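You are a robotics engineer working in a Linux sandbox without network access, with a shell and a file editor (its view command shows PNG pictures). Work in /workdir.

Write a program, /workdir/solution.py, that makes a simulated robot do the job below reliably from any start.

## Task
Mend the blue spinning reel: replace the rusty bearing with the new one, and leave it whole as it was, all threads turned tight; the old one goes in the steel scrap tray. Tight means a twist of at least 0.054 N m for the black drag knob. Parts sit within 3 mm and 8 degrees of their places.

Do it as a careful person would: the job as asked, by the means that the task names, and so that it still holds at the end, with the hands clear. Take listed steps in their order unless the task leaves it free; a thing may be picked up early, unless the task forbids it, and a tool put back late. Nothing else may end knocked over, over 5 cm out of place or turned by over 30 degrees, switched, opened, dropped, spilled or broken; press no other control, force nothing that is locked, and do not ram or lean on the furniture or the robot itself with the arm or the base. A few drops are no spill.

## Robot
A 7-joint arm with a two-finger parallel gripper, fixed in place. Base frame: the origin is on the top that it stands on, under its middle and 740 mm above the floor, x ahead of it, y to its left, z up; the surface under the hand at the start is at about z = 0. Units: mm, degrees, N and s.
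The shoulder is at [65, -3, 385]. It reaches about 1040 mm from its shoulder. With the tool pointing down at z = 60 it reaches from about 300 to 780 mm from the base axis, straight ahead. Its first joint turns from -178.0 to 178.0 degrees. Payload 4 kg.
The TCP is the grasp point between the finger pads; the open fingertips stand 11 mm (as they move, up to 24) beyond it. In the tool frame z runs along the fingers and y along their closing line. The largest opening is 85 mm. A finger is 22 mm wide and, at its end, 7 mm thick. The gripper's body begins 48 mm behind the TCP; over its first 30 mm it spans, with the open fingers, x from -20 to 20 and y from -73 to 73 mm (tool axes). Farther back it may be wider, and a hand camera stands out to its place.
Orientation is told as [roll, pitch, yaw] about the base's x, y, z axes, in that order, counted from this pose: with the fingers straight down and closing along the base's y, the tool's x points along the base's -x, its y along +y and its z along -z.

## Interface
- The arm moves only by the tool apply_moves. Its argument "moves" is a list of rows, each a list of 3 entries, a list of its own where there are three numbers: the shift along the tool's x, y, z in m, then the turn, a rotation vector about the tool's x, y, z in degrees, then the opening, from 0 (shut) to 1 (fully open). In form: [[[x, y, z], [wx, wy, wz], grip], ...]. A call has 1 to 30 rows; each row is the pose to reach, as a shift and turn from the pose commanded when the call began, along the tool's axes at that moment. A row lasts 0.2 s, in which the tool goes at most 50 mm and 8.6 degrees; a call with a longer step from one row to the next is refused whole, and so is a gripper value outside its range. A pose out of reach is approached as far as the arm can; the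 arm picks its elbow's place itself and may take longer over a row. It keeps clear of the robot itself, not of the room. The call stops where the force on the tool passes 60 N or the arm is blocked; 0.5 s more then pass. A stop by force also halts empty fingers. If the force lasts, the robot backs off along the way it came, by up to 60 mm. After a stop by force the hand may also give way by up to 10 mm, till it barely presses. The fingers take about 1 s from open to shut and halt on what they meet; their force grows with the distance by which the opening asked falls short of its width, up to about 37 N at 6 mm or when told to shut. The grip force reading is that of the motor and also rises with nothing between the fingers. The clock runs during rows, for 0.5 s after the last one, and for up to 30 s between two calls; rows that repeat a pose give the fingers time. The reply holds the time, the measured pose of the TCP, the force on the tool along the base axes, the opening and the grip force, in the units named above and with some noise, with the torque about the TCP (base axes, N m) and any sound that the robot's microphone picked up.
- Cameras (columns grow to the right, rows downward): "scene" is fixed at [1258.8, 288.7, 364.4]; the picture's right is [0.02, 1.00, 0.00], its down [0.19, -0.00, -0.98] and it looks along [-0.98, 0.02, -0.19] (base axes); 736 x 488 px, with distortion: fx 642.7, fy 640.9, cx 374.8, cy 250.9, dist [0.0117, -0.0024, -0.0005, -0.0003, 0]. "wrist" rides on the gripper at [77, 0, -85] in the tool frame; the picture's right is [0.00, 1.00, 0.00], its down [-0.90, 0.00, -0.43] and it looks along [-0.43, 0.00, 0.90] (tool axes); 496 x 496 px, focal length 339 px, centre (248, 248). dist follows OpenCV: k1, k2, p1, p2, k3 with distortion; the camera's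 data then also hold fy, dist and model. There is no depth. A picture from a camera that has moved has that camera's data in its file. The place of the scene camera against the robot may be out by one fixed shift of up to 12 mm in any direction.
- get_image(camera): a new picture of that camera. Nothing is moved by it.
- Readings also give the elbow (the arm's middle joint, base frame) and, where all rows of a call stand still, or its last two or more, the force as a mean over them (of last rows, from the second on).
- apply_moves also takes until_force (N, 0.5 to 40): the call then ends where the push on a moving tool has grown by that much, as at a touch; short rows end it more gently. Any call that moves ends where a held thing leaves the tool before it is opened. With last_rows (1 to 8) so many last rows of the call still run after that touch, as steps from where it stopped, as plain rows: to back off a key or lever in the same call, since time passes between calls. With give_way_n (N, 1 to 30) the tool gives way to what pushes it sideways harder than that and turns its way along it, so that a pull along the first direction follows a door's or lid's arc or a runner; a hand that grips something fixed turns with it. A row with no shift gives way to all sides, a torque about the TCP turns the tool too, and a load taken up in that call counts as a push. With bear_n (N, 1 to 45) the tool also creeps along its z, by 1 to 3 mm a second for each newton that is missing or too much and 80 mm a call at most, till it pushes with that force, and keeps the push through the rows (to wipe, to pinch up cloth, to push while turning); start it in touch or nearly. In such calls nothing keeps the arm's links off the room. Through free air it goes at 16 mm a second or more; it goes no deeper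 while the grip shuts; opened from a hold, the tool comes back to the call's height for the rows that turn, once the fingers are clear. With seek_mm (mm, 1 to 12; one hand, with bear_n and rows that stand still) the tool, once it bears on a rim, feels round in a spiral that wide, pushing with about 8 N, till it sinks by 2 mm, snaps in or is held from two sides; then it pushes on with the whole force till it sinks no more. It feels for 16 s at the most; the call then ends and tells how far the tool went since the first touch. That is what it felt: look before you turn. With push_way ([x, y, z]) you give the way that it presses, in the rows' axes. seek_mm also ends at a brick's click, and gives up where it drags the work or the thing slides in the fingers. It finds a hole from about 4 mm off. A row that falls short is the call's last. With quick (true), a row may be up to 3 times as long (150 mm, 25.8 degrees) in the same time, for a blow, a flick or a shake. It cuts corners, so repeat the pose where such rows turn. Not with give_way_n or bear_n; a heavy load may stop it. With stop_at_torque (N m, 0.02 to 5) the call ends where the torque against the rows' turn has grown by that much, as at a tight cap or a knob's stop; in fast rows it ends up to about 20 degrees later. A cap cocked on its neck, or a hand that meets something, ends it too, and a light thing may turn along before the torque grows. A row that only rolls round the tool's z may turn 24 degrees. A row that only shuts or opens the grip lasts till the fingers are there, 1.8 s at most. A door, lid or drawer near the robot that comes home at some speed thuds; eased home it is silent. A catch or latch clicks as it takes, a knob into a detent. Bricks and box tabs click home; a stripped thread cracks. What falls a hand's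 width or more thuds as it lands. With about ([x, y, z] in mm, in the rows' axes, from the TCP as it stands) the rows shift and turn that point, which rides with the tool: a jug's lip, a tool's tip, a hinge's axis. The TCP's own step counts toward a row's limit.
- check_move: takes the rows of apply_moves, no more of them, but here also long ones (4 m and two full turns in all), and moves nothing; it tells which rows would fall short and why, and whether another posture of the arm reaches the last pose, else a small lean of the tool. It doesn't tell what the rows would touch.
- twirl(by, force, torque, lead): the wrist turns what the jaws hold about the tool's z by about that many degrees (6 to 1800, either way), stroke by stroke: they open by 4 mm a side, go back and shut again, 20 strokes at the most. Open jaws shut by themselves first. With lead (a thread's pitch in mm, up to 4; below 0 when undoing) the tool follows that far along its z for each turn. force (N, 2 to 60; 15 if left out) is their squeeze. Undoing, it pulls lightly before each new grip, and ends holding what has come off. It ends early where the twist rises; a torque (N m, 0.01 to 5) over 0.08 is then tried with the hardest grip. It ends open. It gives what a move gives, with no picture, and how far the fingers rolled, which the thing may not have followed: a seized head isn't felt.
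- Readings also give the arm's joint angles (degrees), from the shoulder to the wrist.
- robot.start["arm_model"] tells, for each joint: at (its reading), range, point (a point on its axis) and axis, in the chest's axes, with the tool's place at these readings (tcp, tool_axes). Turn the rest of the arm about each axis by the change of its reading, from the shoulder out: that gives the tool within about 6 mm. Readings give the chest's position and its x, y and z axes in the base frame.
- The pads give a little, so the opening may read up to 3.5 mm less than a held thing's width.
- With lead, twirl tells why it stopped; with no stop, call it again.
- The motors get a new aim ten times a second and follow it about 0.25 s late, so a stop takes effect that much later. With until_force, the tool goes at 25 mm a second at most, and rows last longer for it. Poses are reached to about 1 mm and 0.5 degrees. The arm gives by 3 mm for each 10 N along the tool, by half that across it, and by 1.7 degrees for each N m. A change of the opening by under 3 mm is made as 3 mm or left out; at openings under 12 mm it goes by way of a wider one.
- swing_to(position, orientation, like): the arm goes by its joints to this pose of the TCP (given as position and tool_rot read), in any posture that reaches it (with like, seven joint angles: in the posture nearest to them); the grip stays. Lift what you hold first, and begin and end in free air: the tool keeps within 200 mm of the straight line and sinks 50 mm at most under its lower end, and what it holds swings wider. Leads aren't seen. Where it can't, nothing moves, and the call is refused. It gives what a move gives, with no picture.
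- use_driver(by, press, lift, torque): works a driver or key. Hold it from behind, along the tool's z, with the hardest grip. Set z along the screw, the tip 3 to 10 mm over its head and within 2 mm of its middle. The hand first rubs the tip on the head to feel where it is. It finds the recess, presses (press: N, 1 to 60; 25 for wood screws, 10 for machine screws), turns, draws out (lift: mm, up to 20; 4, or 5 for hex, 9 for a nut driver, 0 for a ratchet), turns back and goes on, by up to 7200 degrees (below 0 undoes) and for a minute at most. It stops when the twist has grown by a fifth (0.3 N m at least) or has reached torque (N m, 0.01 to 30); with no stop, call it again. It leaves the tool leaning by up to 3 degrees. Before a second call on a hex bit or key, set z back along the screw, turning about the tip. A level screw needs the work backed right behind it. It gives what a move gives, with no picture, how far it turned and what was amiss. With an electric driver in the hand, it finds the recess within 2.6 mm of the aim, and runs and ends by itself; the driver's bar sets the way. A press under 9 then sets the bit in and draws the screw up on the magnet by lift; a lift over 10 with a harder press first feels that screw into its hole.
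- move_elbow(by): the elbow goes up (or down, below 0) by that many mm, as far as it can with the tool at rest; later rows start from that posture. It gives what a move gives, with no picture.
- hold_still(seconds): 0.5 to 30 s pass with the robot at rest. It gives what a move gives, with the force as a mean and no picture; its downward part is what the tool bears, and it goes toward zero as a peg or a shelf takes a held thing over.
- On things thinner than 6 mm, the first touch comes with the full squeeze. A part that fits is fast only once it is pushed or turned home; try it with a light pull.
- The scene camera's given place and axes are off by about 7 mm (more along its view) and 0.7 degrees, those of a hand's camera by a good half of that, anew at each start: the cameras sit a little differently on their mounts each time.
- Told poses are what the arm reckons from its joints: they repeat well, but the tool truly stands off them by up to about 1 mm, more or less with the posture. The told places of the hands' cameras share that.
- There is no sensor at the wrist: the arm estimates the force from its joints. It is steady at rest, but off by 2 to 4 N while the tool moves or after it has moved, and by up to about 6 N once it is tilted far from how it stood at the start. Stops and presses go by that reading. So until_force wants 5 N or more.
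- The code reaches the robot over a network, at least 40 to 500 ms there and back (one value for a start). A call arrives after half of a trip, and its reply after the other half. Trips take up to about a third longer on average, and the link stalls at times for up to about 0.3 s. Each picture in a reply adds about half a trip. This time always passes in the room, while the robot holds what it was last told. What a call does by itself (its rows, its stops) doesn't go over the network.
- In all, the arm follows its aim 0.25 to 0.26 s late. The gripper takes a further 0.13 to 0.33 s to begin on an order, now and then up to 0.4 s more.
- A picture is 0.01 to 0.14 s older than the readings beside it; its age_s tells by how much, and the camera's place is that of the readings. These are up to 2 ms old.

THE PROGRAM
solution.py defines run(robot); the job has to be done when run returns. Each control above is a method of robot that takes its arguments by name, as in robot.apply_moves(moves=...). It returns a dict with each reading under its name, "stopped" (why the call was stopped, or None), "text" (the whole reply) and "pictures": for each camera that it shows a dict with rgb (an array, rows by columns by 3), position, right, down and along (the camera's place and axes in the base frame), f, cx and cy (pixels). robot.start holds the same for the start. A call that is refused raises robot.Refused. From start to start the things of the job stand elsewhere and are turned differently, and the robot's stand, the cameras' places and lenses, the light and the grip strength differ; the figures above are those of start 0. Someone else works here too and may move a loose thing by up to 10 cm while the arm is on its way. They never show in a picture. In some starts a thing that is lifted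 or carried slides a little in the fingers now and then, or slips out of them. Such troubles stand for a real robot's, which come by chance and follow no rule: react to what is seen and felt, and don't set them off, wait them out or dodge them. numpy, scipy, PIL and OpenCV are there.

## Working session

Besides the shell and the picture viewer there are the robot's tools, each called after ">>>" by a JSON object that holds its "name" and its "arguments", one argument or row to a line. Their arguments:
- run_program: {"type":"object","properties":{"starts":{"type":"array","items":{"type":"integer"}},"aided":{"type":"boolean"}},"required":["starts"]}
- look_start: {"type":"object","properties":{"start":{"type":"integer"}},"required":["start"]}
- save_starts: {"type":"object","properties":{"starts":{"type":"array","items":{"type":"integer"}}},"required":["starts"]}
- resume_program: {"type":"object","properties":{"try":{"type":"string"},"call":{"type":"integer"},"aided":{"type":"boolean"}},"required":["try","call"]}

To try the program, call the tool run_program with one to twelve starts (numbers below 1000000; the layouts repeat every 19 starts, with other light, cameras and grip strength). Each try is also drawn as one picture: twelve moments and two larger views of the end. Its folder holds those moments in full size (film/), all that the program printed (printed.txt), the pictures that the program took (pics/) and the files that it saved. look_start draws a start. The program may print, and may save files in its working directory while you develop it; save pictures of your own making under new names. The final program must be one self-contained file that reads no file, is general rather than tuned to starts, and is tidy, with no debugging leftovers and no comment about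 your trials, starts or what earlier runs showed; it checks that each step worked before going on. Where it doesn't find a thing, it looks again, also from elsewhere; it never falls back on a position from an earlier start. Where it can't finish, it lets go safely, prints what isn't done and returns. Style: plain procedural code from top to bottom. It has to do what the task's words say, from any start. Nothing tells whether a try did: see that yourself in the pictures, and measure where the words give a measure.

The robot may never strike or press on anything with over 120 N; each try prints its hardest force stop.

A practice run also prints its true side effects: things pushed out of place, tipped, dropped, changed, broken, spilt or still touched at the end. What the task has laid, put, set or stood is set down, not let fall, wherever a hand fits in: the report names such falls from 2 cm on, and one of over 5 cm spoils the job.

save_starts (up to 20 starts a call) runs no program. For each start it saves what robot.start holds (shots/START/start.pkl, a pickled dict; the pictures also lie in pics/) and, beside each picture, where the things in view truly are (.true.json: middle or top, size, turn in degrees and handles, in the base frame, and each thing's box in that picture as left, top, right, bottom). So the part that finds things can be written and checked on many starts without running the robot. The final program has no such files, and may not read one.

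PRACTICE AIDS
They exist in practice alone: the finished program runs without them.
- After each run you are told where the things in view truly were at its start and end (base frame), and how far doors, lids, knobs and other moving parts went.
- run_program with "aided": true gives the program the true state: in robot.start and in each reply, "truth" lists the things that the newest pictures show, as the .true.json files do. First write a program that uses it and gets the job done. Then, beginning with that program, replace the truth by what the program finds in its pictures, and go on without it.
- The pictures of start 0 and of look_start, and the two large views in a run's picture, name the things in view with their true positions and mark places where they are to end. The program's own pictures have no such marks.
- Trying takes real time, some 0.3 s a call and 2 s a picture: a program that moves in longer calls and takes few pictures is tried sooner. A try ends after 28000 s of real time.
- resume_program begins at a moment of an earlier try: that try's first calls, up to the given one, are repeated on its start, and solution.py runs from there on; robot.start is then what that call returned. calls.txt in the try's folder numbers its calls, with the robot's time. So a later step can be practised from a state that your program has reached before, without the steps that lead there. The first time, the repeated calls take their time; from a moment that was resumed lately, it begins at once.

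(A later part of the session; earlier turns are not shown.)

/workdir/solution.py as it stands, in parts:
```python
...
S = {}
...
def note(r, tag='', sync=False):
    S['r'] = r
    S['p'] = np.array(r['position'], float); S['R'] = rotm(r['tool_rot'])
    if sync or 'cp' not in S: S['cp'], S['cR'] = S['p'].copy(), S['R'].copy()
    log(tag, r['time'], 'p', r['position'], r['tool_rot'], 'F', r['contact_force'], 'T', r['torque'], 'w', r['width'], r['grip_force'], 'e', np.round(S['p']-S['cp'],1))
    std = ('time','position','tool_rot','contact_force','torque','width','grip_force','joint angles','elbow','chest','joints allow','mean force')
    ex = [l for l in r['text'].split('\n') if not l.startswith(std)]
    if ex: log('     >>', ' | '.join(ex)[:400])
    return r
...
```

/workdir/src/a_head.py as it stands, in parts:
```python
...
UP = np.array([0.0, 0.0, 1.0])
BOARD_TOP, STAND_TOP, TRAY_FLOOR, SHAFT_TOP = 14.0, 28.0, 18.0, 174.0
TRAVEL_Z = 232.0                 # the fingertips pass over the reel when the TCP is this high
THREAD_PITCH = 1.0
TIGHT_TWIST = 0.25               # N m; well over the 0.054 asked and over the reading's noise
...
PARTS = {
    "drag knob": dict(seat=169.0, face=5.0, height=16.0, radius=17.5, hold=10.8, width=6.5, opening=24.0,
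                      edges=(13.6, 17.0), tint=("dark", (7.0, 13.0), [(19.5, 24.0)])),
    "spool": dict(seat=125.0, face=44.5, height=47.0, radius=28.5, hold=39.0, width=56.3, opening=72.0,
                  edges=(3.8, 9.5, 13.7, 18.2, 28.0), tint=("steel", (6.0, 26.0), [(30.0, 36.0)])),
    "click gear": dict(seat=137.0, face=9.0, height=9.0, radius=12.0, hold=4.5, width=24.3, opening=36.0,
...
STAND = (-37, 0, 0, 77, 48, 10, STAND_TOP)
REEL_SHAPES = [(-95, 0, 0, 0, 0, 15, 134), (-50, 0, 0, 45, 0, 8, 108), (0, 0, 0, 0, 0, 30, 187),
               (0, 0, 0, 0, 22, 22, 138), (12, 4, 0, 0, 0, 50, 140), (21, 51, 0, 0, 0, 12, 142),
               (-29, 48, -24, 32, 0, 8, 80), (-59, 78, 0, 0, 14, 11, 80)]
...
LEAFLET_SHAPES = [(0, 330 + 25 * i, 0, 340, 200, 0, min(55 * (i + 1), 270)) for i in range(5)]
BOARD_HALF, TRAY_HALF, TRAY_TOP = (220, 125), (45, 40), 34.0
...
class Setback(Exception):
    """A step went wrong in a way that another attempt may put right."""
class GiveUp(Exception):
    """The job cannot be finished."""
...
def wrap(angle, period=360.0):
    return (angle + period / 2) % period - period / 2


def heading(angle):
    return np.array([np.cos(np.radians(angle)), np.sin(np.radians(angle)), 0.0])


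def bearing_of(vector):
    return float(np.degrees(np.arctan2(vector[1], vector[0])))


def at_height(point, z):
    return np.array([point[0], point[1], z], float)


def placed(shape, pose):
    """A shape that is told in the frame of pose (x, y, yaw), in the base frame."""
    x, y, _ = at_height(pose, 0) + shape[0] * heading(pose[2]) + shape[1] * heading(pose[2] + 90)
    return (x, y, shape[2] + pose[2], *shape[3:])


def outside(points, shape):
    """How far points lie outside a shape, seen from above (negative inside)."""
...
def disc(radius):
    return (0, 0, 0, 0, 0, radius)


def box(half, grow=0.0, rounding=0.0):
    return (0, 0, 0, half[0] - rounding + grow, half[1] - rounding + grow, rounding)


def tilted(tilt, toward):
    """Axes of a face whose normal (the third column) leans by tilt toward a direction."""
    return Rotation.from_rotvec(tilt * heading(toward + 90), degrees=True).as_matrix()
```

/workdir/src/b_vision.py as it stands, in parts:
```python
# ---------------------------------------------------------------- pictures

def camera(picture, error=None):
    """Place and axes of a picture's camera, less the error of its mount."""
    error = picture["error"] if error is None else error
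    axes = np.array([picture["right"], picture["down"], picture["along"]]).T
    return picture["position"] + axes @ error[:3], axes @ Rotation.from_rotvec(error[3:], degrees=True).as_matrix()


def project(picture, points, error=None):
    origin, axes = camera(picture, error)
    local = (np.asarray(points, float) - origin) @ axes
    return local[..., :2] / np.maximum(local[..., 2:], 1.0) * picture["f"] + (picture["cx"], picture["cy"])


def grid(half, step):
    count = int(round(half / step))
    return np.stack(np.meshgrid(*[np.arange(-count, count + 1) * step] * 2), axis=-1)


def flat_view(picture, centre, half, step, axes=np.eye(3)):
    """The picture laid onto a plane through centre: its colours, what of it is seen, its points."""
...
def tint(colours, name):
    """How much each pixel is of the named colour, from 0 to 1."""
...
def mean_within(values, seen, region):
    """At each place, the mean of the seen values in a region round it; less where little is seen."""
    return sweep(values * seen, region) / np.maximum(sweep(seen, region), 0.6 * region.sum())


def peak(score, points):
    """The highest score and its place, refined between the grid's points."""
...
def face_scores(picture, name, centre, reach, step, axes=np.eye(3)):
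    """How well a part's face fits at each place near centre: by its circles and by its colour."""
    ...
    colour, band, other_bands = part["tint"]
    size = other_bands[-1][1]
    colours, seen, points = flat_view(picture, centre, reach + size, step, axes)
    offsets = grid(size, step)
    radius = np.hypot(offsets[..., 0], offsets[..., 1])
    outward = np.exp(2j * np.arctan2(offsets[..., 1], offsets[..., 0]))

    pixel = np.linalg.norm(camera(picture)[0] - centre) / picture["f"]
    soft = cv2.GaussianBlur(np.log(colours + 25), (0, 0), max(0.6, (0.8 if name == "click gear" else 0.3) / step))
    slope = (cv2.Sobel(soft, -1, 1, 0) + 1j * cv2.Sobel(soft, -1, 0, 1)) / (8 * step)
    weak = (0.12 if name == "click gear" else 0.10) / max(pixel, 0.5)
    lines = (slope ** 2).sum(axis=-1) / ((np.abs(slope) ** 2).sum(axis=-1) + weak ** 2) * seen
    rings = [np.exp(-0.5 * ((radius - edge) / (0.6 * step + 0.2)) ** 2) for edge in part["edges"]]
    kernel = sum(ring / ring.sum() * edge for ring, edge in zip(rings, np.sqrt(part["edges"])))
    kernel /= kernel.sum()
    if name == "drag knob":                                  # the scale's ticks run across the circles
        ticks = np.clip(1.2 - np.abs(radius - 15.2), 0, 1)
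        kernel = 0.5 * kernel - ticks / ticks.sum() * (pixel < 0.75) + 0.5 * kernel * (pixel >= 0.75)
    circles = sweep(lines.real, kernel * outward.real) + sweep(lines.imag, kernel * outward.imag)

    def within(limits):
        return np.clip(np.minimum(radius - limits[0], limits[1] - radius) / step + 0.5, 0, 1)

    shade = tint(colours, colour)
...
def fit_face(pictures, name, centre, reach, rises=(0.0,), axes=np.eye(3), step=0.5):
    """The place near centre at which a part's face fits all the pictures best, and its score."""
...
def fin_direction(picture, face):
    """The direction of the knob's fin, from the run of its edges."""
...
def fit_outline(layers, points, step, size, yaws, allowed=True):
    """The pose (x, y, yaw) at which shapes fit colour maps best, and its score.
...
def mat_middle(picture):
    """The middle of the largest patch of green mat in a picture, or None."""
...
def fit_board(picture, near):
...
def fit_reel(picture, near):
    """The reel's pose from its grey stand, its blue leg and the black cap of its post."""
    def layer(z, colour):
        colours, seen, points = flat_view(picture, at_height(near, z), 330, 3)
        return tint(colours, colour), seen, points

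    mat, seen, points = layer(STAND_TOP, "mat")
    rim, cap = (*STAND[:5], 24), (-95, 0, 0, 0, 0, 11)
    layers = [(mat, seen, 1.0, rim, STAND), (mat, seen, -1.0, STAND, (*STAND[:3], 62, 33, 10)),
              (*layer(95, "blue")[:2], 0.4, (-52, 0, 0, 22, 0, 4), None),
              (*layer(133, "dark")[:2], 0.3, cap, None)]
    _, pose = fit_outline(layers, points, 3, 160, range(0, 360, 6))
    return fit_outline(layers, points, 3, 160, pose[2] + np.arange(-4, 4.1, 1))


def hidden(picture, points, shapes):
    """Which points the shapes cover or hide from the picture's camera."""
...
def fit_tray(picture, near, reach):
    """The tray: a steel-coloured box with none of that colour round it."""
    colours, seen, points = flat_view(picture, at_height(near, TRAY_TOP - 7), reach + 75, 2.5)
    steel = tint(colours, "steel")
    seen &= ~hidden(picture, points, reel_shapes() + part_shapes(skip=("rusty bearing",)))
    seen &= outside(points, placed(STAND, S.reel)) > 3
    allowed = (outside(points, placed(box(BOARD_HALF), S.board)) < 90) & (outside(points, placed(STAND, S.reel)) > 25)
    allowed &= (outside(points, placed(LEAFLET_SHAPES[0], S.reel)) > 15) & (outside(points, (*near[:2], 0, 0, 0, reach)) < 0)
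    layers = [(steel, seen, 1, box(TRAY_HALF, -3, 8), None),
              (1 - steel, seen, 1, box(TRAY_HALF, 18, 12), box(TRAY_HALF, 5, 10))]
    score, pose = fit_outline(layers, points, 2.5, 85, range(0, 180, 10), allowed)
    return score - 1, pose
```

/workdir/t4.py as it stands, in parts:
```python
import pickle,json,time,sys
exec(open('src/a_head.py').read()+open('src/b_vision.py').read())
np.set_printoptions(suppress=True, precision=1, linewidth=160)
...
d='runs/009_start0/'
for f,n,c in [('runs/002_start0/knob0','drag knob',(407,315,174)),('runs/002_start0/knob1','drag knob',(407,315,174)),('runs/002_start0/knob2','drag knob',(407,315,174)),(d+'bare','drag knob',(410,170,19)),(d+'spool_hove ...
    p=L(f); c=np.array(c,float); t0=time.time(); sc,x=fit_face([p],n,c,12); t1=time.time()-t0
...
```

```bash
cd /workdir && python3 - <<'EOF'
s=open('src/b_vision.py').read()
old=s[s.index("    rim, cap = "):s.index("    _, pose = fit_outline(layers, points, 3, 160, range")]
new='''    blue, dark = layer(95, "blue")[:2], layer(133, "dark")[:2]
    leg, cap = (-55, 0, 0, 18, 0, 4), (-95, 0, 0, 0, 0, 11)
    layers = [(mat, seen, 1.0, (*STAND[:5], 24), STAND), (mat, seen, -1.0, STAND, (*STAND[:3], 62, 33, 10)),
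              (*blue, 0.5, leg, None), (*blue, -0.5, (-55, 0, 0, 18, 24, 0), (-55, 0, 0, 20, 11, 0)),
              (*dark, 0.4, cap, None), (*dark, -0.4, (*cap[:5], 24), (*cap[:5], 16)),
              (*layer(122, "mat")[:2], -0.5, disc(20), None)]
'''
open('src/b_vision.py','w').write(s.replace(old,new))
EOF
python3 t4.py | head -19 | sed 's/.*reel/reel/; s/tray.*//' | paste - - -
cat > src/c_motion.py <<'EOF'
# ---------------------------------------------------------------- the hand and what is in its way

def hand_axes(yaw, lean=0.0):
    """Tool axes for fingers that point down; a positive lean tips them toward the camera's side."""
    return Rotation.from_euler("ZY", [yaw, lean], degrees=True).as_matrix() @ np.diag([-1.0, 1.0, -1.0])


def tip_reach(width):
    """How far the fingertips stand beyond the TCP at an opening."""
    return float(np.interp(width, [20, 38, 50, 60, 72, 85], [24.4, 23.1, 21.3, 19.3, 15.8, 11.0]))


def hand_points(opening, tip):
    """Points on the undersides of the hand, in tool axes."""
    half = opening / 2
    plates = [(-11, 11, half - 6, half + 7, tip), (-11, 11, half, half + 14, tip - 7),
              (-20, 20, 0, half + 32, tip - 42), (-20, 20, 0, 73, -48), (-38, 38, 0, 40, -95),
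              (-56, -30, 0, 20, -83), (64, 102, 0, 26, -76), (0, 80, 0, 46, -143)]
    return np.array([(x, side * y, z) for x0, x1, y0, y1, z in plates for side in (-1, 1)
                     for x in np.linspace(x0, x1, 5) for y in np.linspace(y0, y1, 4)])


def reel_shapes():
    return [placed(shape, S.reel) for shape in REEL_SHAPES]


def part_shapes(skip=()):
    return [(*place[:2], 0, 0, 0, PARTS[name]["radius"], place[2] + PARTS[name]["height"])
            for name, place in S.places.items() if name not in skip]


def tray_walls():
    if S.tray is None:
        return []
    length, width = TRAY_HALF
    walls = [(side * (length - 2), 0, 0, 0, width - 3, 3, TRAY_TOP + 6) for side in (-1, 1)]
    walls += [(0, side * (width - 2), 0, length - 3, 0, 3, TRAY_TOP + 6) for side in (-1, 1)]
    return [placed(wall, S.tray) for wall in walls]


def obstacles(skip=()):
    leaflet = [placed(shape, S.reel) for shape in LEAFLET_SHAPES]
    return reel_shapes() + leaflet + tray_walls() + part_shapes(skip) + S.blocked


def supports():
    """The flat tops that a part may lie on, the highest first."""
    tray = [] if S.tray is None else [placed((*box(TRAY_HALF, -3, 8), TRAY_FLOOR), S.tray)]
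    return [placed(STAND, S.reel), *tray, placed((*box(BOARD_HALF), BOARD_TOP), S.board), (*disc(5000), 0.0)]


def reachable(position, axes):
    wrist = position - S.hand_length * axes[:, 2]
    return 300 < np.linalg.norm(wrist - S.shoulder) < S.arm_length - 9


def clearance(position, axes, points, shapes):
    """The hand's least distance from the shapes as it comes down along its axis to a pose."""
    hand = position + points @ axes.T
    least = 50.0
    for top in supports():
        low = hand[:, 2] < top[6] + 0.7
        if low.any():
            least = min(least, outside(hand[low], top).min() * 4)
    way = hand - np.arange(0, 161, 40)[:, None, None] * axes[:, 2]
    for shape in shapes:
        least = min(least, np.maximum(outside(way, shape), way[..., 2] - shape[6]).min())
    return least


def wrist_angle(position, yaw):
    """How far a yaw at a position is from the middle of the wrist's range."""
    return wrap(yaw - bearing_of(position - S.shoulder) - 180)


def unwound(position, yaw):
    """The same yaw, counted so that turning to it stays within the wrist's range."""
    return bearing_of(position - S.shoulder) + 180 + wrist_angle(position, yaw)


def choose_pose(point, width, opening, yaws, leans=(0,), bites=(3,), slides=(0,), skip=(), lean_wanted=None):
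    """The best clear hand pose with point between the pads, bite deep and slide off their middle."""
    tip = tip_reach(width)
    points, shapes = hand_points(opening, tip), obstacles(skip)
    options = []
    for yaw, lean, bite, slide in itertools.product(yaws, leans, bites, slides):
        turn = abs(unwound(point, yaw) - S.yaw)
        off = abs(lean - lean_wanted(yaw)) / 3 if lean_wanted else abs(lean) + 30 * (lean != 0)
        if abs(wrist_angle(point, yaw)) < 145:
            options.append((off + 3 * abs(slide) + 5 * (3 - bite) + 0.04 * turn, yaw, lean, bite, slide))
    best, best_cost = None, np.inf
    for cost, yaw, lean, bite, slide in sorted(options):
        if cost >= best_cost:
            break
        axes = hand_axes(yaw, lean)
        offset = -axes @ (slide, 0, tip - bite)
        if not reachable(point + offset, axes):
            continue
        room = clearance(point + offset, axes, points, shapes)
        cost += 2 * max(0, 15 - room) + 8 * max(0, 5 - room)
        if room > 0 and cost < best_cost:
            best_cost = cost
            best = SimpleNamespace(offset=offset, yaw=yaw, lean=lean, slide=slide, bite=bite, room=room, cost=cost)
    return best


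# ---------------------------------------------------------------- moving

def take_in(reply, as_aim=False):
    """Keep a reply's readings; after a stop, the pose that it tells is the commanded one."""
    S.reply = reply
    S.position = np.array(reply["position"], float)
    S.axes = Rotation.from_euler("xyz", reply["tool_rot"], degrees=True).as_matrix() @ hand_axes(0)
    if as_aim or reply["stopped"]:
        S.aim, S.aim_axes = S.position.copy(), S.axes
        S.yaw += wrap(bearing_of(S.axes[:, 1]) - 90 - S.yaw)
        S.lean = float(np.degrees(np.arcsin(S.axes[2, 0])))
    if S.held and S.grip == 0 and reply["width"] < S.held.width - 3:
        name, S.held = S.held.name, None
        S.places.pop(name, None)
        S.last_seen[name] = at_height(S.position, BOARD_TOP)
        raise Setback(f"the {name} slipped out of the fingers")
    return reply


def send(poses, **options):
    """One call through a list of (position, axes); tells whether it was stopped."""
    rows = [[(S.aim_axes.T @ (position - S.aim) / 1000).tolist(),
             Rotation.from_matrix(S.aim_axes.T @ axes).as_rotvec(degrees=True).tolist(), S.grip]
            for position, axes in poses]
    reply = S.robot.apply_moves(moves=rows, **options)
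    S.aim, S.aim_axes = poses[-1]
    return bool(take_in(reply)["stopped"])


def glide(position, yaw=None, lean=None, step=35.0, turn=7.0, **options):
    """Go straight to a pose by step mm and turn degrees a row; tells whether it was stopped."""
    start = np.array([*S.aim, S.yaw, S.lean])
    end = np.array([*position, S.yaw if yaw is None else yaw, S.lean if lean is None else lean])
    count = int(np.ceil(max(np.linalg.norm((end - start)[:3]) / step, np.linalg.norm((end - start)[3:]) / turn, 1)))
    way = np.linspace(start, end, count + 1)[1:]
    per_call = int(min(30, 170 // turn))
    for first in range(0, count, per_call):
        rows = way[first:first + per_call]
        S.yaw, S.lean = rows[-1][3:]
        if send([(row[:3], hand_axes(*row[3:])) for row in rows], **options):
            return True
    return False


def move(position, yaw=None, lean=None, step=35.0):
    """Go to a pose through free air, and make sure that the hand is there."""
    yaw, lean = S.yaw if yaw is None else yaw, S.lean if lean is None else lean
    for _ in range(3):
        if glide(position, yaw, lean, step):
            raise Setback("the hand met something on its way")
        miss = np.linalg.norm(S.position - position)
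        askew = Rotation.from_matrix(S.axes.T @ hand_axes(yaw, lean)).magnitude()
        if miss < 1.4 and askew < np.radians(0.6):
            return
        take_in(S.reply, as_aim=True)
    if miss > 4 or askew > np.radians(2):
        raise Setback("the arm does not reach its aim")


def settle(position):
    """Trim the hand's place across its axis to within half a millimetre."""
    for _ in range(3):
        miss = position - S.position
        miss -= S.axes[:, 2] * (miss @ S.axes[:, 2])
        if np.linalg.norm(miss) < 0.5:
            return
        glide(S.aim + 0.7 * miss)


def feel(distance, force=6.0, step=4.0):
    """Go along the fingers till a touch; tells how much of the distance is left."""
    way = hand_axes(S.yaw, S.lean)[:, 2]
    start, end = S.position, S.aim + distance * way
    stopped = glide(end, step=step, until_force=force)
    return abs(distance) - abs((S.position - start) @ way) if stopped else 0.0


def set_grip(opening):
    S.grip = opening / 85
    send([(S.aim, S.aim_axes)])
    return S.reply["width"]


def withdraw():
    """Back out along the fingers till the hand and what it holds are over everything."""
    z = TRAVEL_Z + (22 if S.held and S.held.name == "spool" else 0)
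    way = hand_axes(S.yaw, S.lean)[:, 2]
    if S.aim[2] < z - 3:
        move(S.aim + way * (z - S.aim[2]) / way[2], step=25)


def within_reach(position, lean_axes=hand_axes(0)):
    """The position, drawn in toward the robot as far as the arm needs."""
    inward = -heading(bearing_of(position - S.shoulder))
    for shift in range(0, 400, 5):
        if reachable(position + shift * inward, lean_axes):
            return position + shift * inward
    return position


def travel(position, yaw, lean=0.0):
    """Go over everything to a pose that is itself over everything."""
    withdraw()
    if abs(S.lean) > 2:
        move(within_reach(S.aim), lean=0.0)
    move(within_reach(position) if lean else position, unwound(position, yaw), 0.0)
    if lean:
        move(position, lean=lean)


def travel_over(position, yaw, lean):
    """Go to where the hand can come down along its own axis to a position."""
    withdraw()
    way = hand_axes(yaw, lean)[:, 2]
    z = TRAVEL_Z + (22 if S.held and S.held.name == "spool" else 0)
    travel(position + way * (z - position[2]) / way[2], yaw, lean)


def unwind_arm(near):
    """Bring the arm into its plain posture, elbow up and wrist mid-range, high over a place."""
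    yaw = unwound(near, bearing_of(near - S.shoulder) + 180)
    high = within_reach(at_height(near, 420))
    move(within_reach(at_height(S.aim, max(S.aim[2], 400))), lean=0.0)
    try:
        reply = S.robot.swing_to(position=high.tolist(), orientation=[0.0, 0.0, wrap(yaw)],
                                 like=[yaw - 180, 30.0, 0.0, 70.0, 0.0, 80.0, 0.0])
        S.yaw = yaw
        take_in(reply, as_aim=True)
    except S.robot.Refused:
        move(S.aim, unwound(S.aim, yaw))
    move(high, yaw, 0.0)


EOF
cat > src/d_look.py <<'EOF'
# ---------------------------------------------------------------- looking for things

def prepared(picture, on_hand=True):
    """A picture with its camera's error, and a mask of where the fingers leave it clear."""
    clear = np.ones(picture["rgb"].shape[:2], np.uint8)
    if on_hand:
        half, tip = S.reply["width"] / 2, tip_reach(S.reply["width"])
        picture = dict(picture, error=S.camera_error)
        for side in (-1, 1):
            for outline in ([(11, half, tip), (11, half + 14, tip), (11, half + 14, tip - 38), (11, half, tip - 38),
                             (-11, half, tip - 38), (-11, half, tip)],
                            [(20, half + 4, tip - 36), (20, half + 32, tip - 40), (20, 73, -55), (20, 4, -55)]):
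                corners = project(picture, S.position + (np.array(outline) * (1, side, 1)) @ S.axes.T)
                cv2.fillConvexPoly(clear, cv2.convexHull(np.round(corners).astype(np.int32)), 0)
        clear[440:] = 0
    return dict(picture, clear=clear, error=S.camera_error if on_hand else np.zeros(6))


def snap(name="wrist"):
    picture = prepared(S.robot.get_image(camera=name)["pictures"][name], name == "wrist")
    keep(picture)  #D
    return picture


def view_pose(point, z, yaw, slant):
    """Where the TCP stands, at height z, when the camera sees a point at a slant from the vertical."""
    return at_height(point + (77 - (z + 85 - point[2]) * np.tan(np.radians(slant))) * heading(yaw), z)


def look_at(point, slant=12.0, z=TRAVEL_Z, unlike=()):
    """A picture of a point from above, past the reel, and from a side unlike those of other pictures."""
    z += 22 if S.held and S.held.name == "spool" else 0
    rim = point + 18 * np.array([heading(angle) for angle in range(0, 360, 90)])
    options = []
    for yaw, lean in itertools.product(S.yaw + np.arange(-180, 180, 20), (0, 20)):
        axes = hand_axes(yaw, lean)
        position = within_reach(view_pose(point, z, yaw, slant) + 0.5 * lean * (heading(yaw) * -3 + UP), axes)
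        along = axes @ (-0.43, 0, 0.903)
        view = dict(position=position + axes @ (77, 0, -85), right=axes[:, 1], down=np.cross(along, axes[:, 1]),
                    along=along, f=340, cx=248, cy=248, error=np.zeros(6))
        pixels = project(view, rim)
        sight = (point - view["position"]) / (point - view["position"])[2]
        alike = sum(max(0, 0.35 - np.linalg.norm(sight - (point - other["position"]) / (point - other["position"])[2]))
                    for other in unlike)
        cost = (0.1 * abs(unwound(position, yaw) - S.yaw) + lean + 300 * alike
                + 100 * hidden(view, rim, reel_shapes() if S.reel is not None else []).mean()
                + max(0, 35 - pixels.min(), pixels[:, 0].max() - 460, pixels[:, 1].max() - 275))
        if abs(wrist_angle(position, yaw)) < 140:
            options.append((cost, yaw, lean, position))
    for _, yaw, lean, position in sorted(options, key=lambda option: option[0]):
        if S.reel is None or clearance(position, hand_axes(yaw, lean), hand_points(85, 50), obstacles()) > 10:
            travel(position, yaw, lean)
            return snap()
    raise Setback("there is no room to look from")


def find_board():
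    """Find the board and the reel on it, from high above."""
    guesses = [mat_middle(snap("scene")), mat_middle(snap())]
    guesses = [guess for guess in guesses if guess is not None and 250 < np.linalg.norm(guess[:2]) < 950]
    guesses += [S.shoulder * (1, 1, 0) + 520 * heading(angle) for angle in (0, 40, -40, 80, -80, 120, -120)]
    for guess in guesses:
        unwind_arm(guess)
        middle = mat_middle(snap())
        if middle is not None and find_reel(middle):
            return
    raise GiveUp("the reel was not found")


def find_reel(near):
    pictures = []
    for _ in range(3):
        pictures.append(look_at(at_height(near, BOARD_TOP), 12, 400, pictures))
        board_score, board = fit_board(pictures[-1], near)
        reel_score, reel = fit_reel(pictures[-1], board if board_score > 0.5 else near)
        dbg("board", board_score, board, "reel", reel_score, reel)  #D
        if board_score > 0.55 and reel_score > 0.85:
            S.board, S.reel = board, reel
            return True
        near = board if board_score > 0.4 else near
    return False


def calibrate_camera():
    """Find the shaft and the error of the camera's mount, by seeing the knob from several sides."""
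    face = at_height(S.reel, PARTS["drag knob"]["seat"] + PARTS["drag knob"]["face"])
    middle = unwound(face, bearing_of(face - S.shoulder) + 180)
    views = []
    for turn, z, slant in ((0, 330, 18), (100, 245, 26), (0, 245, 2), (0, 245, 26), (-100, 245, 26)):
        travel(view_pose(face, z, middle + turn, slant), middle + turn)
        picture = snap()
        score, found = fit_face([picture], "drag knob", face, 14 if views else 30)
        dbg("cal", score, found)  #D
        if score > 0.45:
            face = found if not views else face
            views.append((picture, project(picture, found)))
    if len(views) < 4:
        raise Setback("the drag knob was not seen on the reel")

    def misses(x):
        seen = [project(picture, (x[6], x[7], face[2]), x[:6]) - pixel for picture, pixel in views]
        return np.concatenate([*seen, x[:3] / 4, x[3:6] / 0.3])

    fit = least_squares(misses, np.r_[np.zeros(6), face[:2]], loss="soft_l1")
    dbg("calibrated", fit.x, fit.fun)  #D
    if np.abs(fit.fun[:-6]).max() > 4:
        raise Setback("the views of the drag knob disagree")
    S.camera_error = fit.x[:6]
    S.reel[:2] = fit.x[6:]


def tour():
    """Places to look at so as to see all of the board and the table round it."""
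    spots = [(130, -80), (130, 50), (-20, -115), (-165, -70), (-165, 50), (-20, 85), (240, -10), (-270, 0)]
    return [at_height(placed((u, v, 0), S.reel), BOARD_TOP) for u, v in spots]


def find_tray():
    """Look for the tray where it was last, then all round; a second look from above confirms it."""
    pictures = []
    for spot in ([] if S.tray is None else [at_height(S.tray, BOARD_TOP)]) + 2 * tour():
        pictures.append(look_at(spot, 10, 300, pictures[-8:-7]))
        score, pose = fit_tray(pictures[-1], spot, 200)
        dbg("tray", score, pose)  #D
        if score > 0.5 and np.linalg.norm(pose[:2] - spot[:2]) > 40:
            score, pose = fit_tray(look_at(at_height(pose, BOARD_TOP), 8, 300), pose, 60)
            dbg("tray again", score, pose)  #D
        if score > 0.55:
            S.tray = pose
            return
    raise GiveUp("the scrap tray was not found")


def likely_places(picture, name, near):
    """Where in a picture a loose part may lie, the likeliest first."""
    part = PARTS[name]
    circles, contrast, points = face_scores(picture, name, at_height(near, BOARD_TOP + part["face"]), 190, 1.0)
    score = np.minimum(circles, 0.6) + 0.6 * contrast
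    if name != "drag knob" and name != "spool":              # a patch of its colour may be the part aslant
        colours, seen, _ = flat_view(picture, at_height(near, BOARD_TOP + part["face"]), 190, 1.0)
        shade, radius = tint(colours, part["tint"][0]) * seen, np.linalg.norm(grid(24, 1.0), axis=-1)
        patch = mean_within(shade, seen, radius < 9) - 2 * mean_within(shade, seen, (radius > 16) & (radius < 24))
        score = np.maximum(score, np.minimum(0.3 + 1.5 * patch, 0.62))
    off_limits = hidden(picture, points[::2, ::2], reel_shapes())
    off_limits |= outside(points[::2, ::2], placed(LEAFLET_SHAPES[0], S.reel)) < -10
    off_limits |= outside(points[::2, ::2], placed(box(BOARD_HALF), S.board)) > 130
    score[::2, ::2][off_limits] = 0
    score *= ~off_limits.repeat(2, axis=0).repeat(2, axis=1)[:len(score), :len(score)]
    for shape in part_shapes(skip=(name,)):
        score[outside(points, shape) < 0] *= 0.8
    places = []
    while len(places) < 3 and score.max() > 0.45:
        value, place = peak(score, points)
        dbg("  likely", name, value, place)  #D
        places.append(place)
        score[np.linalg.norm(points - place, axis=-1) < part["radius"] + 12] = 0
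    return places


def is_part(pictures, name, face, axes):
    """Whether a fitted face is the part's: its circles in every picture, its colour in one at least."""
    maps = [face_scores(picture, name, face, 0.5, 0.5, axes) for picture in pictures]
    circles, contrast = [m[0][1, 1] for m in maps], [m[1][1, 1] for m in maps]
    dbg("  is_part", name, face, axes[:, 2], np.array(circles), np.array(contrast))  #D
    return min(circles) > 0.18 and np.mean(circles) > 0.3 and max(contrast) > 0.25


def fit_lie(pictures, name, near):
    """How a part lies: the middle and the axes of its face, flat unless a slant fits clearly better."""
    ray = camera(pictures[0])[0] - near
    flat_score, flat = max((fit_face(pictures, name, near + ray * rise / ray[2], 5, step=0.7)
                            for rise in range(-18, 23, 2)), key=lambda found: found[0])
    best = (flat_score + 0.12, flat, 0, 0)
    if flat_score < 0.85:
        for tilt, toward in itertools.product((25, 45, 65), range(0, 360, 30)):
            for rise in range(-20, 17, 4):
                score, face = fit_face(pictures, name, near + ray * rise / ray[2], 5, axes=tilted(tilt, toward), step=1.0)
                if score > best[0]:
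                    best = (score, face, tilt, toward)
    _, face, tilt, toward = best
    if tilt:
        _, face, tilt, toward = max(((*fit_face(pictures, name, face, 3, (-1.5, 0, 1.5), tilted(a, b), 0.7), a, b)
                                     for a in tilt + np.arange(-14, 15, 7) for b in toward + np.arange(-20, 21, 10)),
                                    key=lambda found: found[0])
    dbg("  lie", name, flat_score, best[0], face, tilt, toward)  #D
    return SimpleNamespace(face=face, tilt=tilt, toward=toward, axes=tilted(tilt, toward), pictures=pictures)


def find_part(name):
    """Look for a loose part where it was last, then all round; tells how it lies."""
    pictures, tried = [], []
    for spot in ([S.last_seen[name]] if name in S.last_seen else []) + 2 * tour():
        pictures.append(look_at(spot, 2, unlike=pictures[-8:-7]))
        for place in likely_places(pictures[-1], name, spot):
            if sum(np.linalg.norm(place - other) < 12 for other in tried) >= 2:
                continue
            tried.append(place)
            lie = fit_lie([pictures[-1], look_at(place, 24, unlike=pictures[-1:])], name, place)
            if is_part(lie.pictures, name, lie.face, lie.axes):
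                S.places[name] = S.last_seen[name] = lie.face - PARTS[name]["face"] * lie.axes[:, 2]
                return lie
    S.places.pop(name, None)
    return None


def working_yaw():
    """The yaw at which the fingers close along the reel, between the arms of its rotor."""
    shaft = at_height(S.reel, 0)
    yaws = [S.reel[2] + 90, S.reel[2] - 90]
    return unwound(shaft, yaws[0] if abs(wrist_angle(shaft, yaws[0])) < 125 else yaws[1])


def top_part():
    return S.stack[-1] if S.stack else "collar"


def sight_shaft(yaw):
    """Look at the top part on the shaft and take the shaft's place from it; None if it is not there."""
    name = top_part()
    face = at_height(S.reel, PARTS[name]["seat"] + PARTS[name]["face"])
    z = TRAVEL_Z + (22 if S.held and S.held.name == "spool" else 0)
    travel(view_pose(face, z, yaw, 8 if S.held else 18), yaw)
    picture = snap()
    _, face = fit_face([picture], name, face, 14)
    if not is_part([picture], name, face, np.eye(3)) and not is_part([snap()], name, face, np.eye(3)):
        return None
    S.reel[:2] = face[:2]
    return picture


def find_shaft(yaw):
    """As sight_shaft, but looks for the reel anew if it is not where it was."""
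    picture = sight_shaft(yaw)
    if picture is None and find_reel(S.reel):
        picture = sight_shaft(yaw)
    if picture is None:
        raise Setback(f"the {top_part()} was not seen on the reel")
    return picture


def height_on_shaft(name, yaw):
    """How far a part is over its seat, from two views; None if it is not on the shaft."""
    face = at_height(S.reel, PARTS[name]["seat"] + PARTS[name]["face"])
    pictures = []
    for slant in (24, -2):
        travel(view_pose(face, TRAVEL_Z + 10, yaw, slant), yaw)
        pictures.append(snap())
    _, found = fit_face(pictures, name, face, 5, np.arange(-6, SHAFT_TOP + 6 - PARTS[name]["seat"], 1.0))
    dbg("height on shaft", name, found - face)  #D
    return found[2] - face[2] if is_part(pictures, name, found, np.eye(3)) else None


def offset_in_hand(picture):
    """Where the held part's axis is from the TCP, or None if it does not sit square in the fingers."""
    name = S.held.name
    centre = S.position + (PARTS[name]["face"] - S.held.drop) * UP
    score, face = fit_face([dict(picture, clear=np.ones_like(picture["clear"]))], name, centre, 7)
    offset = at_height(face - centre, 0)
    dbg("in hand", name, score, S.axes.T @ offset)  #D
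    return offset if score > 0.3 else None


EOF
cat > src/e_task.py <<'EOF'
# ---------------------------------------------------------------- handling parts

def close_on(name, underside, width=None, square=True):
    """Shut the fingers on a part whose underside is at a height, and check that they hold it."""
    width = PARTS[name]["width"] if width is None else width
    found = set_grip(0)
    if abs(found - width) > (2.5 if square else 4.0):
        set_grip(max(found + 12, PARTS[name]["opening"]))
        raise Setback(f"the fingers closed to {found} mm and missed the {name}")
    S.held = SimpleNamespace(name=name, width=found, drop=S.position[2] - underside, square=square,
                             lean=S.lean, slide=0.0, bite=3.0)
    S.places.pop(name, None)
    S.turned[name] = S.turned.get(name, 0.0) - S.yaw


def let_go():
    name, width = S.held.name, S.held.width
    S.held = None
    S.turned[name] += S.yaw
    set_grip(max(width + 11, PARTS[name]["opening"] - 4))


def lower(position, early, late):
    """Come down along the fingers to a touch that is due between early mm before and late mm past a position."""
    way = hand_axes(S.yaw, S.lean)[:, 2]
    for _ in range(3):
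        if feel((position - S.aim) @ way - early, 8.0) < 1:
            break
    else:
        return False
    for _ in range(3):
        if feel((position - S.aim) @ way + late, 5.5, 1.5) == 0 or (position - S.position) @ way < 1.5:
            break
    return True


def pick_up(name):
    """Find a loose part and take hold of it; it may not sit square in the fingers."""
    part = PARTS[name]
    lie = find_part(name)
    if lie is None:
        raise GiveUp(f"the {name} was not found")
    hold, width, opening = part["hold"], part["width"], part["opening"]
    yaws, pose = np.arange(0, 360, 10), None
    if not lie.tilt:
        grips = fin_direction(lie.pictures[-1], lie.face) + np.array([0, 180]) if name == "drag knob" else yaws
        pose = choose_pose(lie.face + (hold - part["face"]) * UP, width, opening, grips, skip=(name,))
    square = pose is not None and pose.room > 3
    if not square:
        if name == "drag knob":                              # by its rim, since the fin is badly placed
            hold, width, opening = 4.0, 35.0, 47.0
        pose = choose_pose(lie.face + (hold - part["face"]) * lie.axes[:, 2], width, opening,
                           (lie.toward, lie.toward + 180) if lie.tilt else yaws, range(-35, 36, 5),
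                           (3, 1.5, 0), (0, -3, 3, -6, 6), (name,),
                           (lambda yaw: lie.tilt * np.cos(np.radians(yaw - lie.toward))) if lie.tilt else None)
    if pose is None:
        raise Setback(f"there is no room to grip the {name}")
    dbg("grasp", name, square, pose)  #D
    way = hand_axes(pose.yaw, pose.lean)[:, 2]
    to_grip = (hold - part["face"]) * lie.axes[:, 2] + pose.offset
    travel_over(lie.face + to_grip, pose.yaw, pose.lean)
    set_grip(opening + 6)
    move(lie.face + to_grip - 55 * way)

    picture = snap()
    _, face = fit_face([picture, *lie.pictures], name, lie.face, 4, np.arange(-4, 4.1, 1), lie.axes)
    if not lie.tilt:
        tops = [top[6] + part["face"] for top in supports() if outside(face, top) < 3]
        face[2] = next((top for top in tops if abs(top - face[2]) < 3), face[2])
    _, face = fit_face([picture], name, face, 3, axes=lie.axes)
    if not is_part([picture, lie.pictures[-1]], name, face, lie.axes):
        raise Setback(f"the {name} is no longer where it was")
    if name == "drag knob" and square:
        move(S.aim, S.yaw + wrap(fin_direction(picture, face) - S.yaw, 180))
    position = face + to_grip
    set_grip(opening)
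    move(position - 40 * way)
    feel(25, 8.0)
    settle(position)
    if feel((position - S.aim) @ way, 6.0, 3.0) > 2.5:
        S.tray_is_stale = True
        raise Setback(f"the fingers met something beside the {name}")
    close_on(name, face[2] - part["face"], width, square)
    S.held.lean = pose.lean - lie.tilt * np.cos(np.radians(pose.yaw - lie.toward))
    S.held.slide, S.held.bite, S.held.hold = pose.slide, pose.bite, hold
    move(S.aim - 25 * way, step=8)


def free_spot():
    """A place on the board for the held part, near the shaft and apart from other things, with a hand pose."""
    held, part = S.held, PARTS[S.held.name]
    offsets = grid(220, 10).reshape(-1, 2)
    spots = at_height(S.board, BOARD_TOP) + offsets[:, :1] * heading(S.board[2]) + offsets[:, 1:] * heading(S.board[2] + 90)
    spots = spots[outside(spots, placed(box(BOARD_HALF), S.board)) < -part["radius"] - 6]
    cost = np.linalg.norm(spots[:, :2] - S.reel[:2], axis=1)
    tray = [] if S.tray is None else [placed((*box(TRAY_HALF), TRAY_TOP), S.tray)]
    loose = [(shape, 48 if held.name == "spool" or shape[6] > 50 else 30) for shape in tray + part_shapes() + S.blocked]
    for shape, wanted in loose + [(shape, 14) for shape in [placed(STAND, S.reel), *reel_shapes()]]:
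        gap = outside(spots, shape) - part["radius"]
        cost += 5 * np.maximum(wanted - gap, 0) + 1e4 * (gap < 8)
    cost += 60 * (outside(spots, placed(LEAFLET_SHAPES[0], S.reel)) < 75)
    leans = (0,) if held.square else range(-35, 36, 5)
    hold = getattr(held, "hold", part["hold"])
    best = None
    for index in np.argsort(cost)[:120]:
        if cost[index] > 1e4 or (best and cost[index] > best[0]):
            break
        point = spots[index] + (hold + 2 * (not held.square)) * UP
        pose = choose_pose(point, held.width, held.width + 14, S.yaw + np.arange(-180, 180, 15), leans, (held.bite,),
                           (held.slide,), lean_wanted=lambda yaw: held.lean)
        if pose and reachable(point + 60 * UP, hand_axes(0)) and (not best or cost[index] + 3 * pose.cost < best[0]):
            best = (cost[index] + 3 * pose.cost, spots[index], point + pose.offset, pose)
    if best is None:
        raise GiveUp(f"there is no room on the board for the {held.name}")
    return best[1:]


def put_down():
    """Set the held part down on a free place of the board."""
    name, radius = S.held.name, PARTS[S.held.name]["radius"]
    for _ in range(6):
        spot, position, pose = free_spot()
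        dbg("spot", name, spot, pose)  #D
        travel_over(position + 30 * heading(pose.yaw) * (name == "spool"), pose.yaw, pose.lean)
        picture = snap()
        colours, seen, points = flat_view(picture, spot, radius + 20, 1.0)
        seen &= (outside(points, (*spot[:2], 0, 0, 0, radius + 14)) < 0) & ~hidden(picture, points, obstacles())
        seen &= (outside(points, placed(box(BOARD_HALF), S.board)) < -7) & (outside(points, placed(STAND, S.reel)) > 8)
        taken = (tint(colours, "mat") < 0.2) & seen & (colours.min(axis=-1) > 0)
        dbg("  taken", taken.sum(), seen.sum())  #D
        if taken.sum() < 50:
            way = hand_axes(pose.yaw, pose.lean)[:, 2]
            travel_over(position, pose.yaw, pose.lean)
            move(position - 55 * way, step=25)
            if lower(position, 7 if S.held.square else 12, 8):
                let_go()
                S.places[name] = S.last_seen[name] = spot
                withdraw()
                return
        S.blocked.append((*spot[:2], 0, 0, 0, radius + 10, 60))
        S.tray_is_stale = True
    raise Setback(f"no free place was found for the {name}")


def fetch(name):
    """Pick a loose part up so that it sits square in the fingers, by way of a free place if need be."""
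    for _ in range(4):
        pick_up(name)
        if S.held.square:
            return
        put_down()
    raise Setback(f"the {name} could not be gripped squarely")


def come_down_on_shaft(name, yaw, rise=0.0):
    """Bring the open fingers down round a part that sits on the shaft."""
    part = PARTS[name]
    position = at_height(S.reel, part["seat"] + rise + part["hold"] - 3 + tip_reach(part["width"]))
    travel_over(position, yaw, 0.0)
    set_grip(part["opening"])
    move(at_height(position, max(position[2] + 14, SHAFT_TOP + 32)))
    settle(position)
    if feel(S.aim[2] - position[2], 7.0) > 2:
        raise Setback(f"the fingers met something beside the {name}")


def lift_off_shaft():
    """Draw the held part up off the shaft; tells whether it came."""
    for _ in range(3):
        if feel(S.aim[2] - S.held.drop - SHAFT_TOP - 6, 7.0) < 1:
            S.stack.remove(S.held.name)
            return True
    return False


def turn_strokes():
    """The yaws between which the hand turns the knob, half a turn apart."""
    middle = bearing_of(at_height(S.reel, 0) - S.shoulder) + 180
    return middle - 90, middle + 90


def grip_fin():
    """Look at the knob on the shaft and take hold of its fin."""
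    low, high = turn_strokes()
    picture = find_shaft(S.yaw if low <= S.yaw <= high else low + 90)
    fin = fin_direction(picture, at_height(S.reel, 174.0 + S.knob_rise))
    come_down_on_shaft("drag knob", low + (fin - low) % 180, S.knob_rise)
    close_on("drag knob", PARTS["drag knob"]["seat"] + S.knob_rise)


def regrip_fin(yaw):
    """Open wider than the fin is long, turn the empty hand by half a turn to yaw, and grip again."""
    held, S.held = S.held, None
    set_grip(46)
    shaft = at_height(S.reel, S.position[2])
    if glide(shaft, yaw, 0.0, turn=16):
        raise Setback("the hand met something while it turned back")
    settle(shaft)
    close_on("drag knob", S.position[2] - held.drop)


def turn_knob(yaw, turn, **options):
    """Turn the held knob to a yaw, following its thread; tells whether the turn was stopped."""
    start = S.yaw
    stopped = glide(S.aim + THREAD_PITCH * (yaw - start) / 360 * UP, yaw, turn=turn, **options)
    S.knob_rise = max(0.0, S.knob_rise + THREAD_PITCH * (S.yaw - start) / 360)
    return stopped


def knob_is_free():
    """Pull lightly: a knob that is on its thread holds the hand back."""
    before = S.position
    glide(at_height(S.aim, before[2] + 1.8))
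    free = S.position[2] - before[2] > 0.9
    dbg("pull", S.position[2] - before[2], S.reply["contact_force"])  #D
    if not free:
        glide(at_height(S.aim, before[2]))
    return free


def unscrew_knob():
    grip_fin()
    low, high = turn_strokes()
    for _ in range(24):
        if turn_knob(high, 12):
            raise Setback("the drag knob does not turn")
        if knob_is_free() and lift_off_shaft():
            return
        regrip_fin(low)
    raise GiveUp("the drag knob does not come off")


def take_off(name):
    """Take the top part off the shaft, and hold it."""
    if name == "drag knob":
        unscrew_knob()
        return
    find_shaft(working_yaw())
    come_down_on_shaft(name, working_yaw())
    close_on(name, PARTS[name]["seat"])
    if not lift_off_shaft():
        raise Setback(f"the {name} does not come off the shaft")


def bring_over_shaft(name, yaw):
    """Hold a part just over the tip of the shaft, with its bore in line; tells its offset in the hand."""
    for patience in (1.5, 2.5, 6.0):
        fetch(name)
        offset = offset_in_hand(find_shaft(yaw()))
        if offset is not None and np.linalg.norm(offset) < patience:
            position = at_height(S.reel - offset, SHAFT_TOP + S.held.drop + 7)
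            move(at_height(position, S.aim[2]))
            move(position, step=15)
            settle(position)
            return offset
        S.held.square = False
        put_down()
    raise Setback(f"the {name} does not sit square in the fingers")


def put_on(name):
    """Slide a loose part down the shaft to its seat, and let go of it."""
    def yaw():
        as_it_was = unwound(at_height(S.reel, 0), -S.turned[name])
        return as_it_was if name == "spool" and abs(wrist_angle(at_height(S.reel, 0), as_it_was)) < 140 else working_yaw()

    bring_over_shaft(name, yaw)
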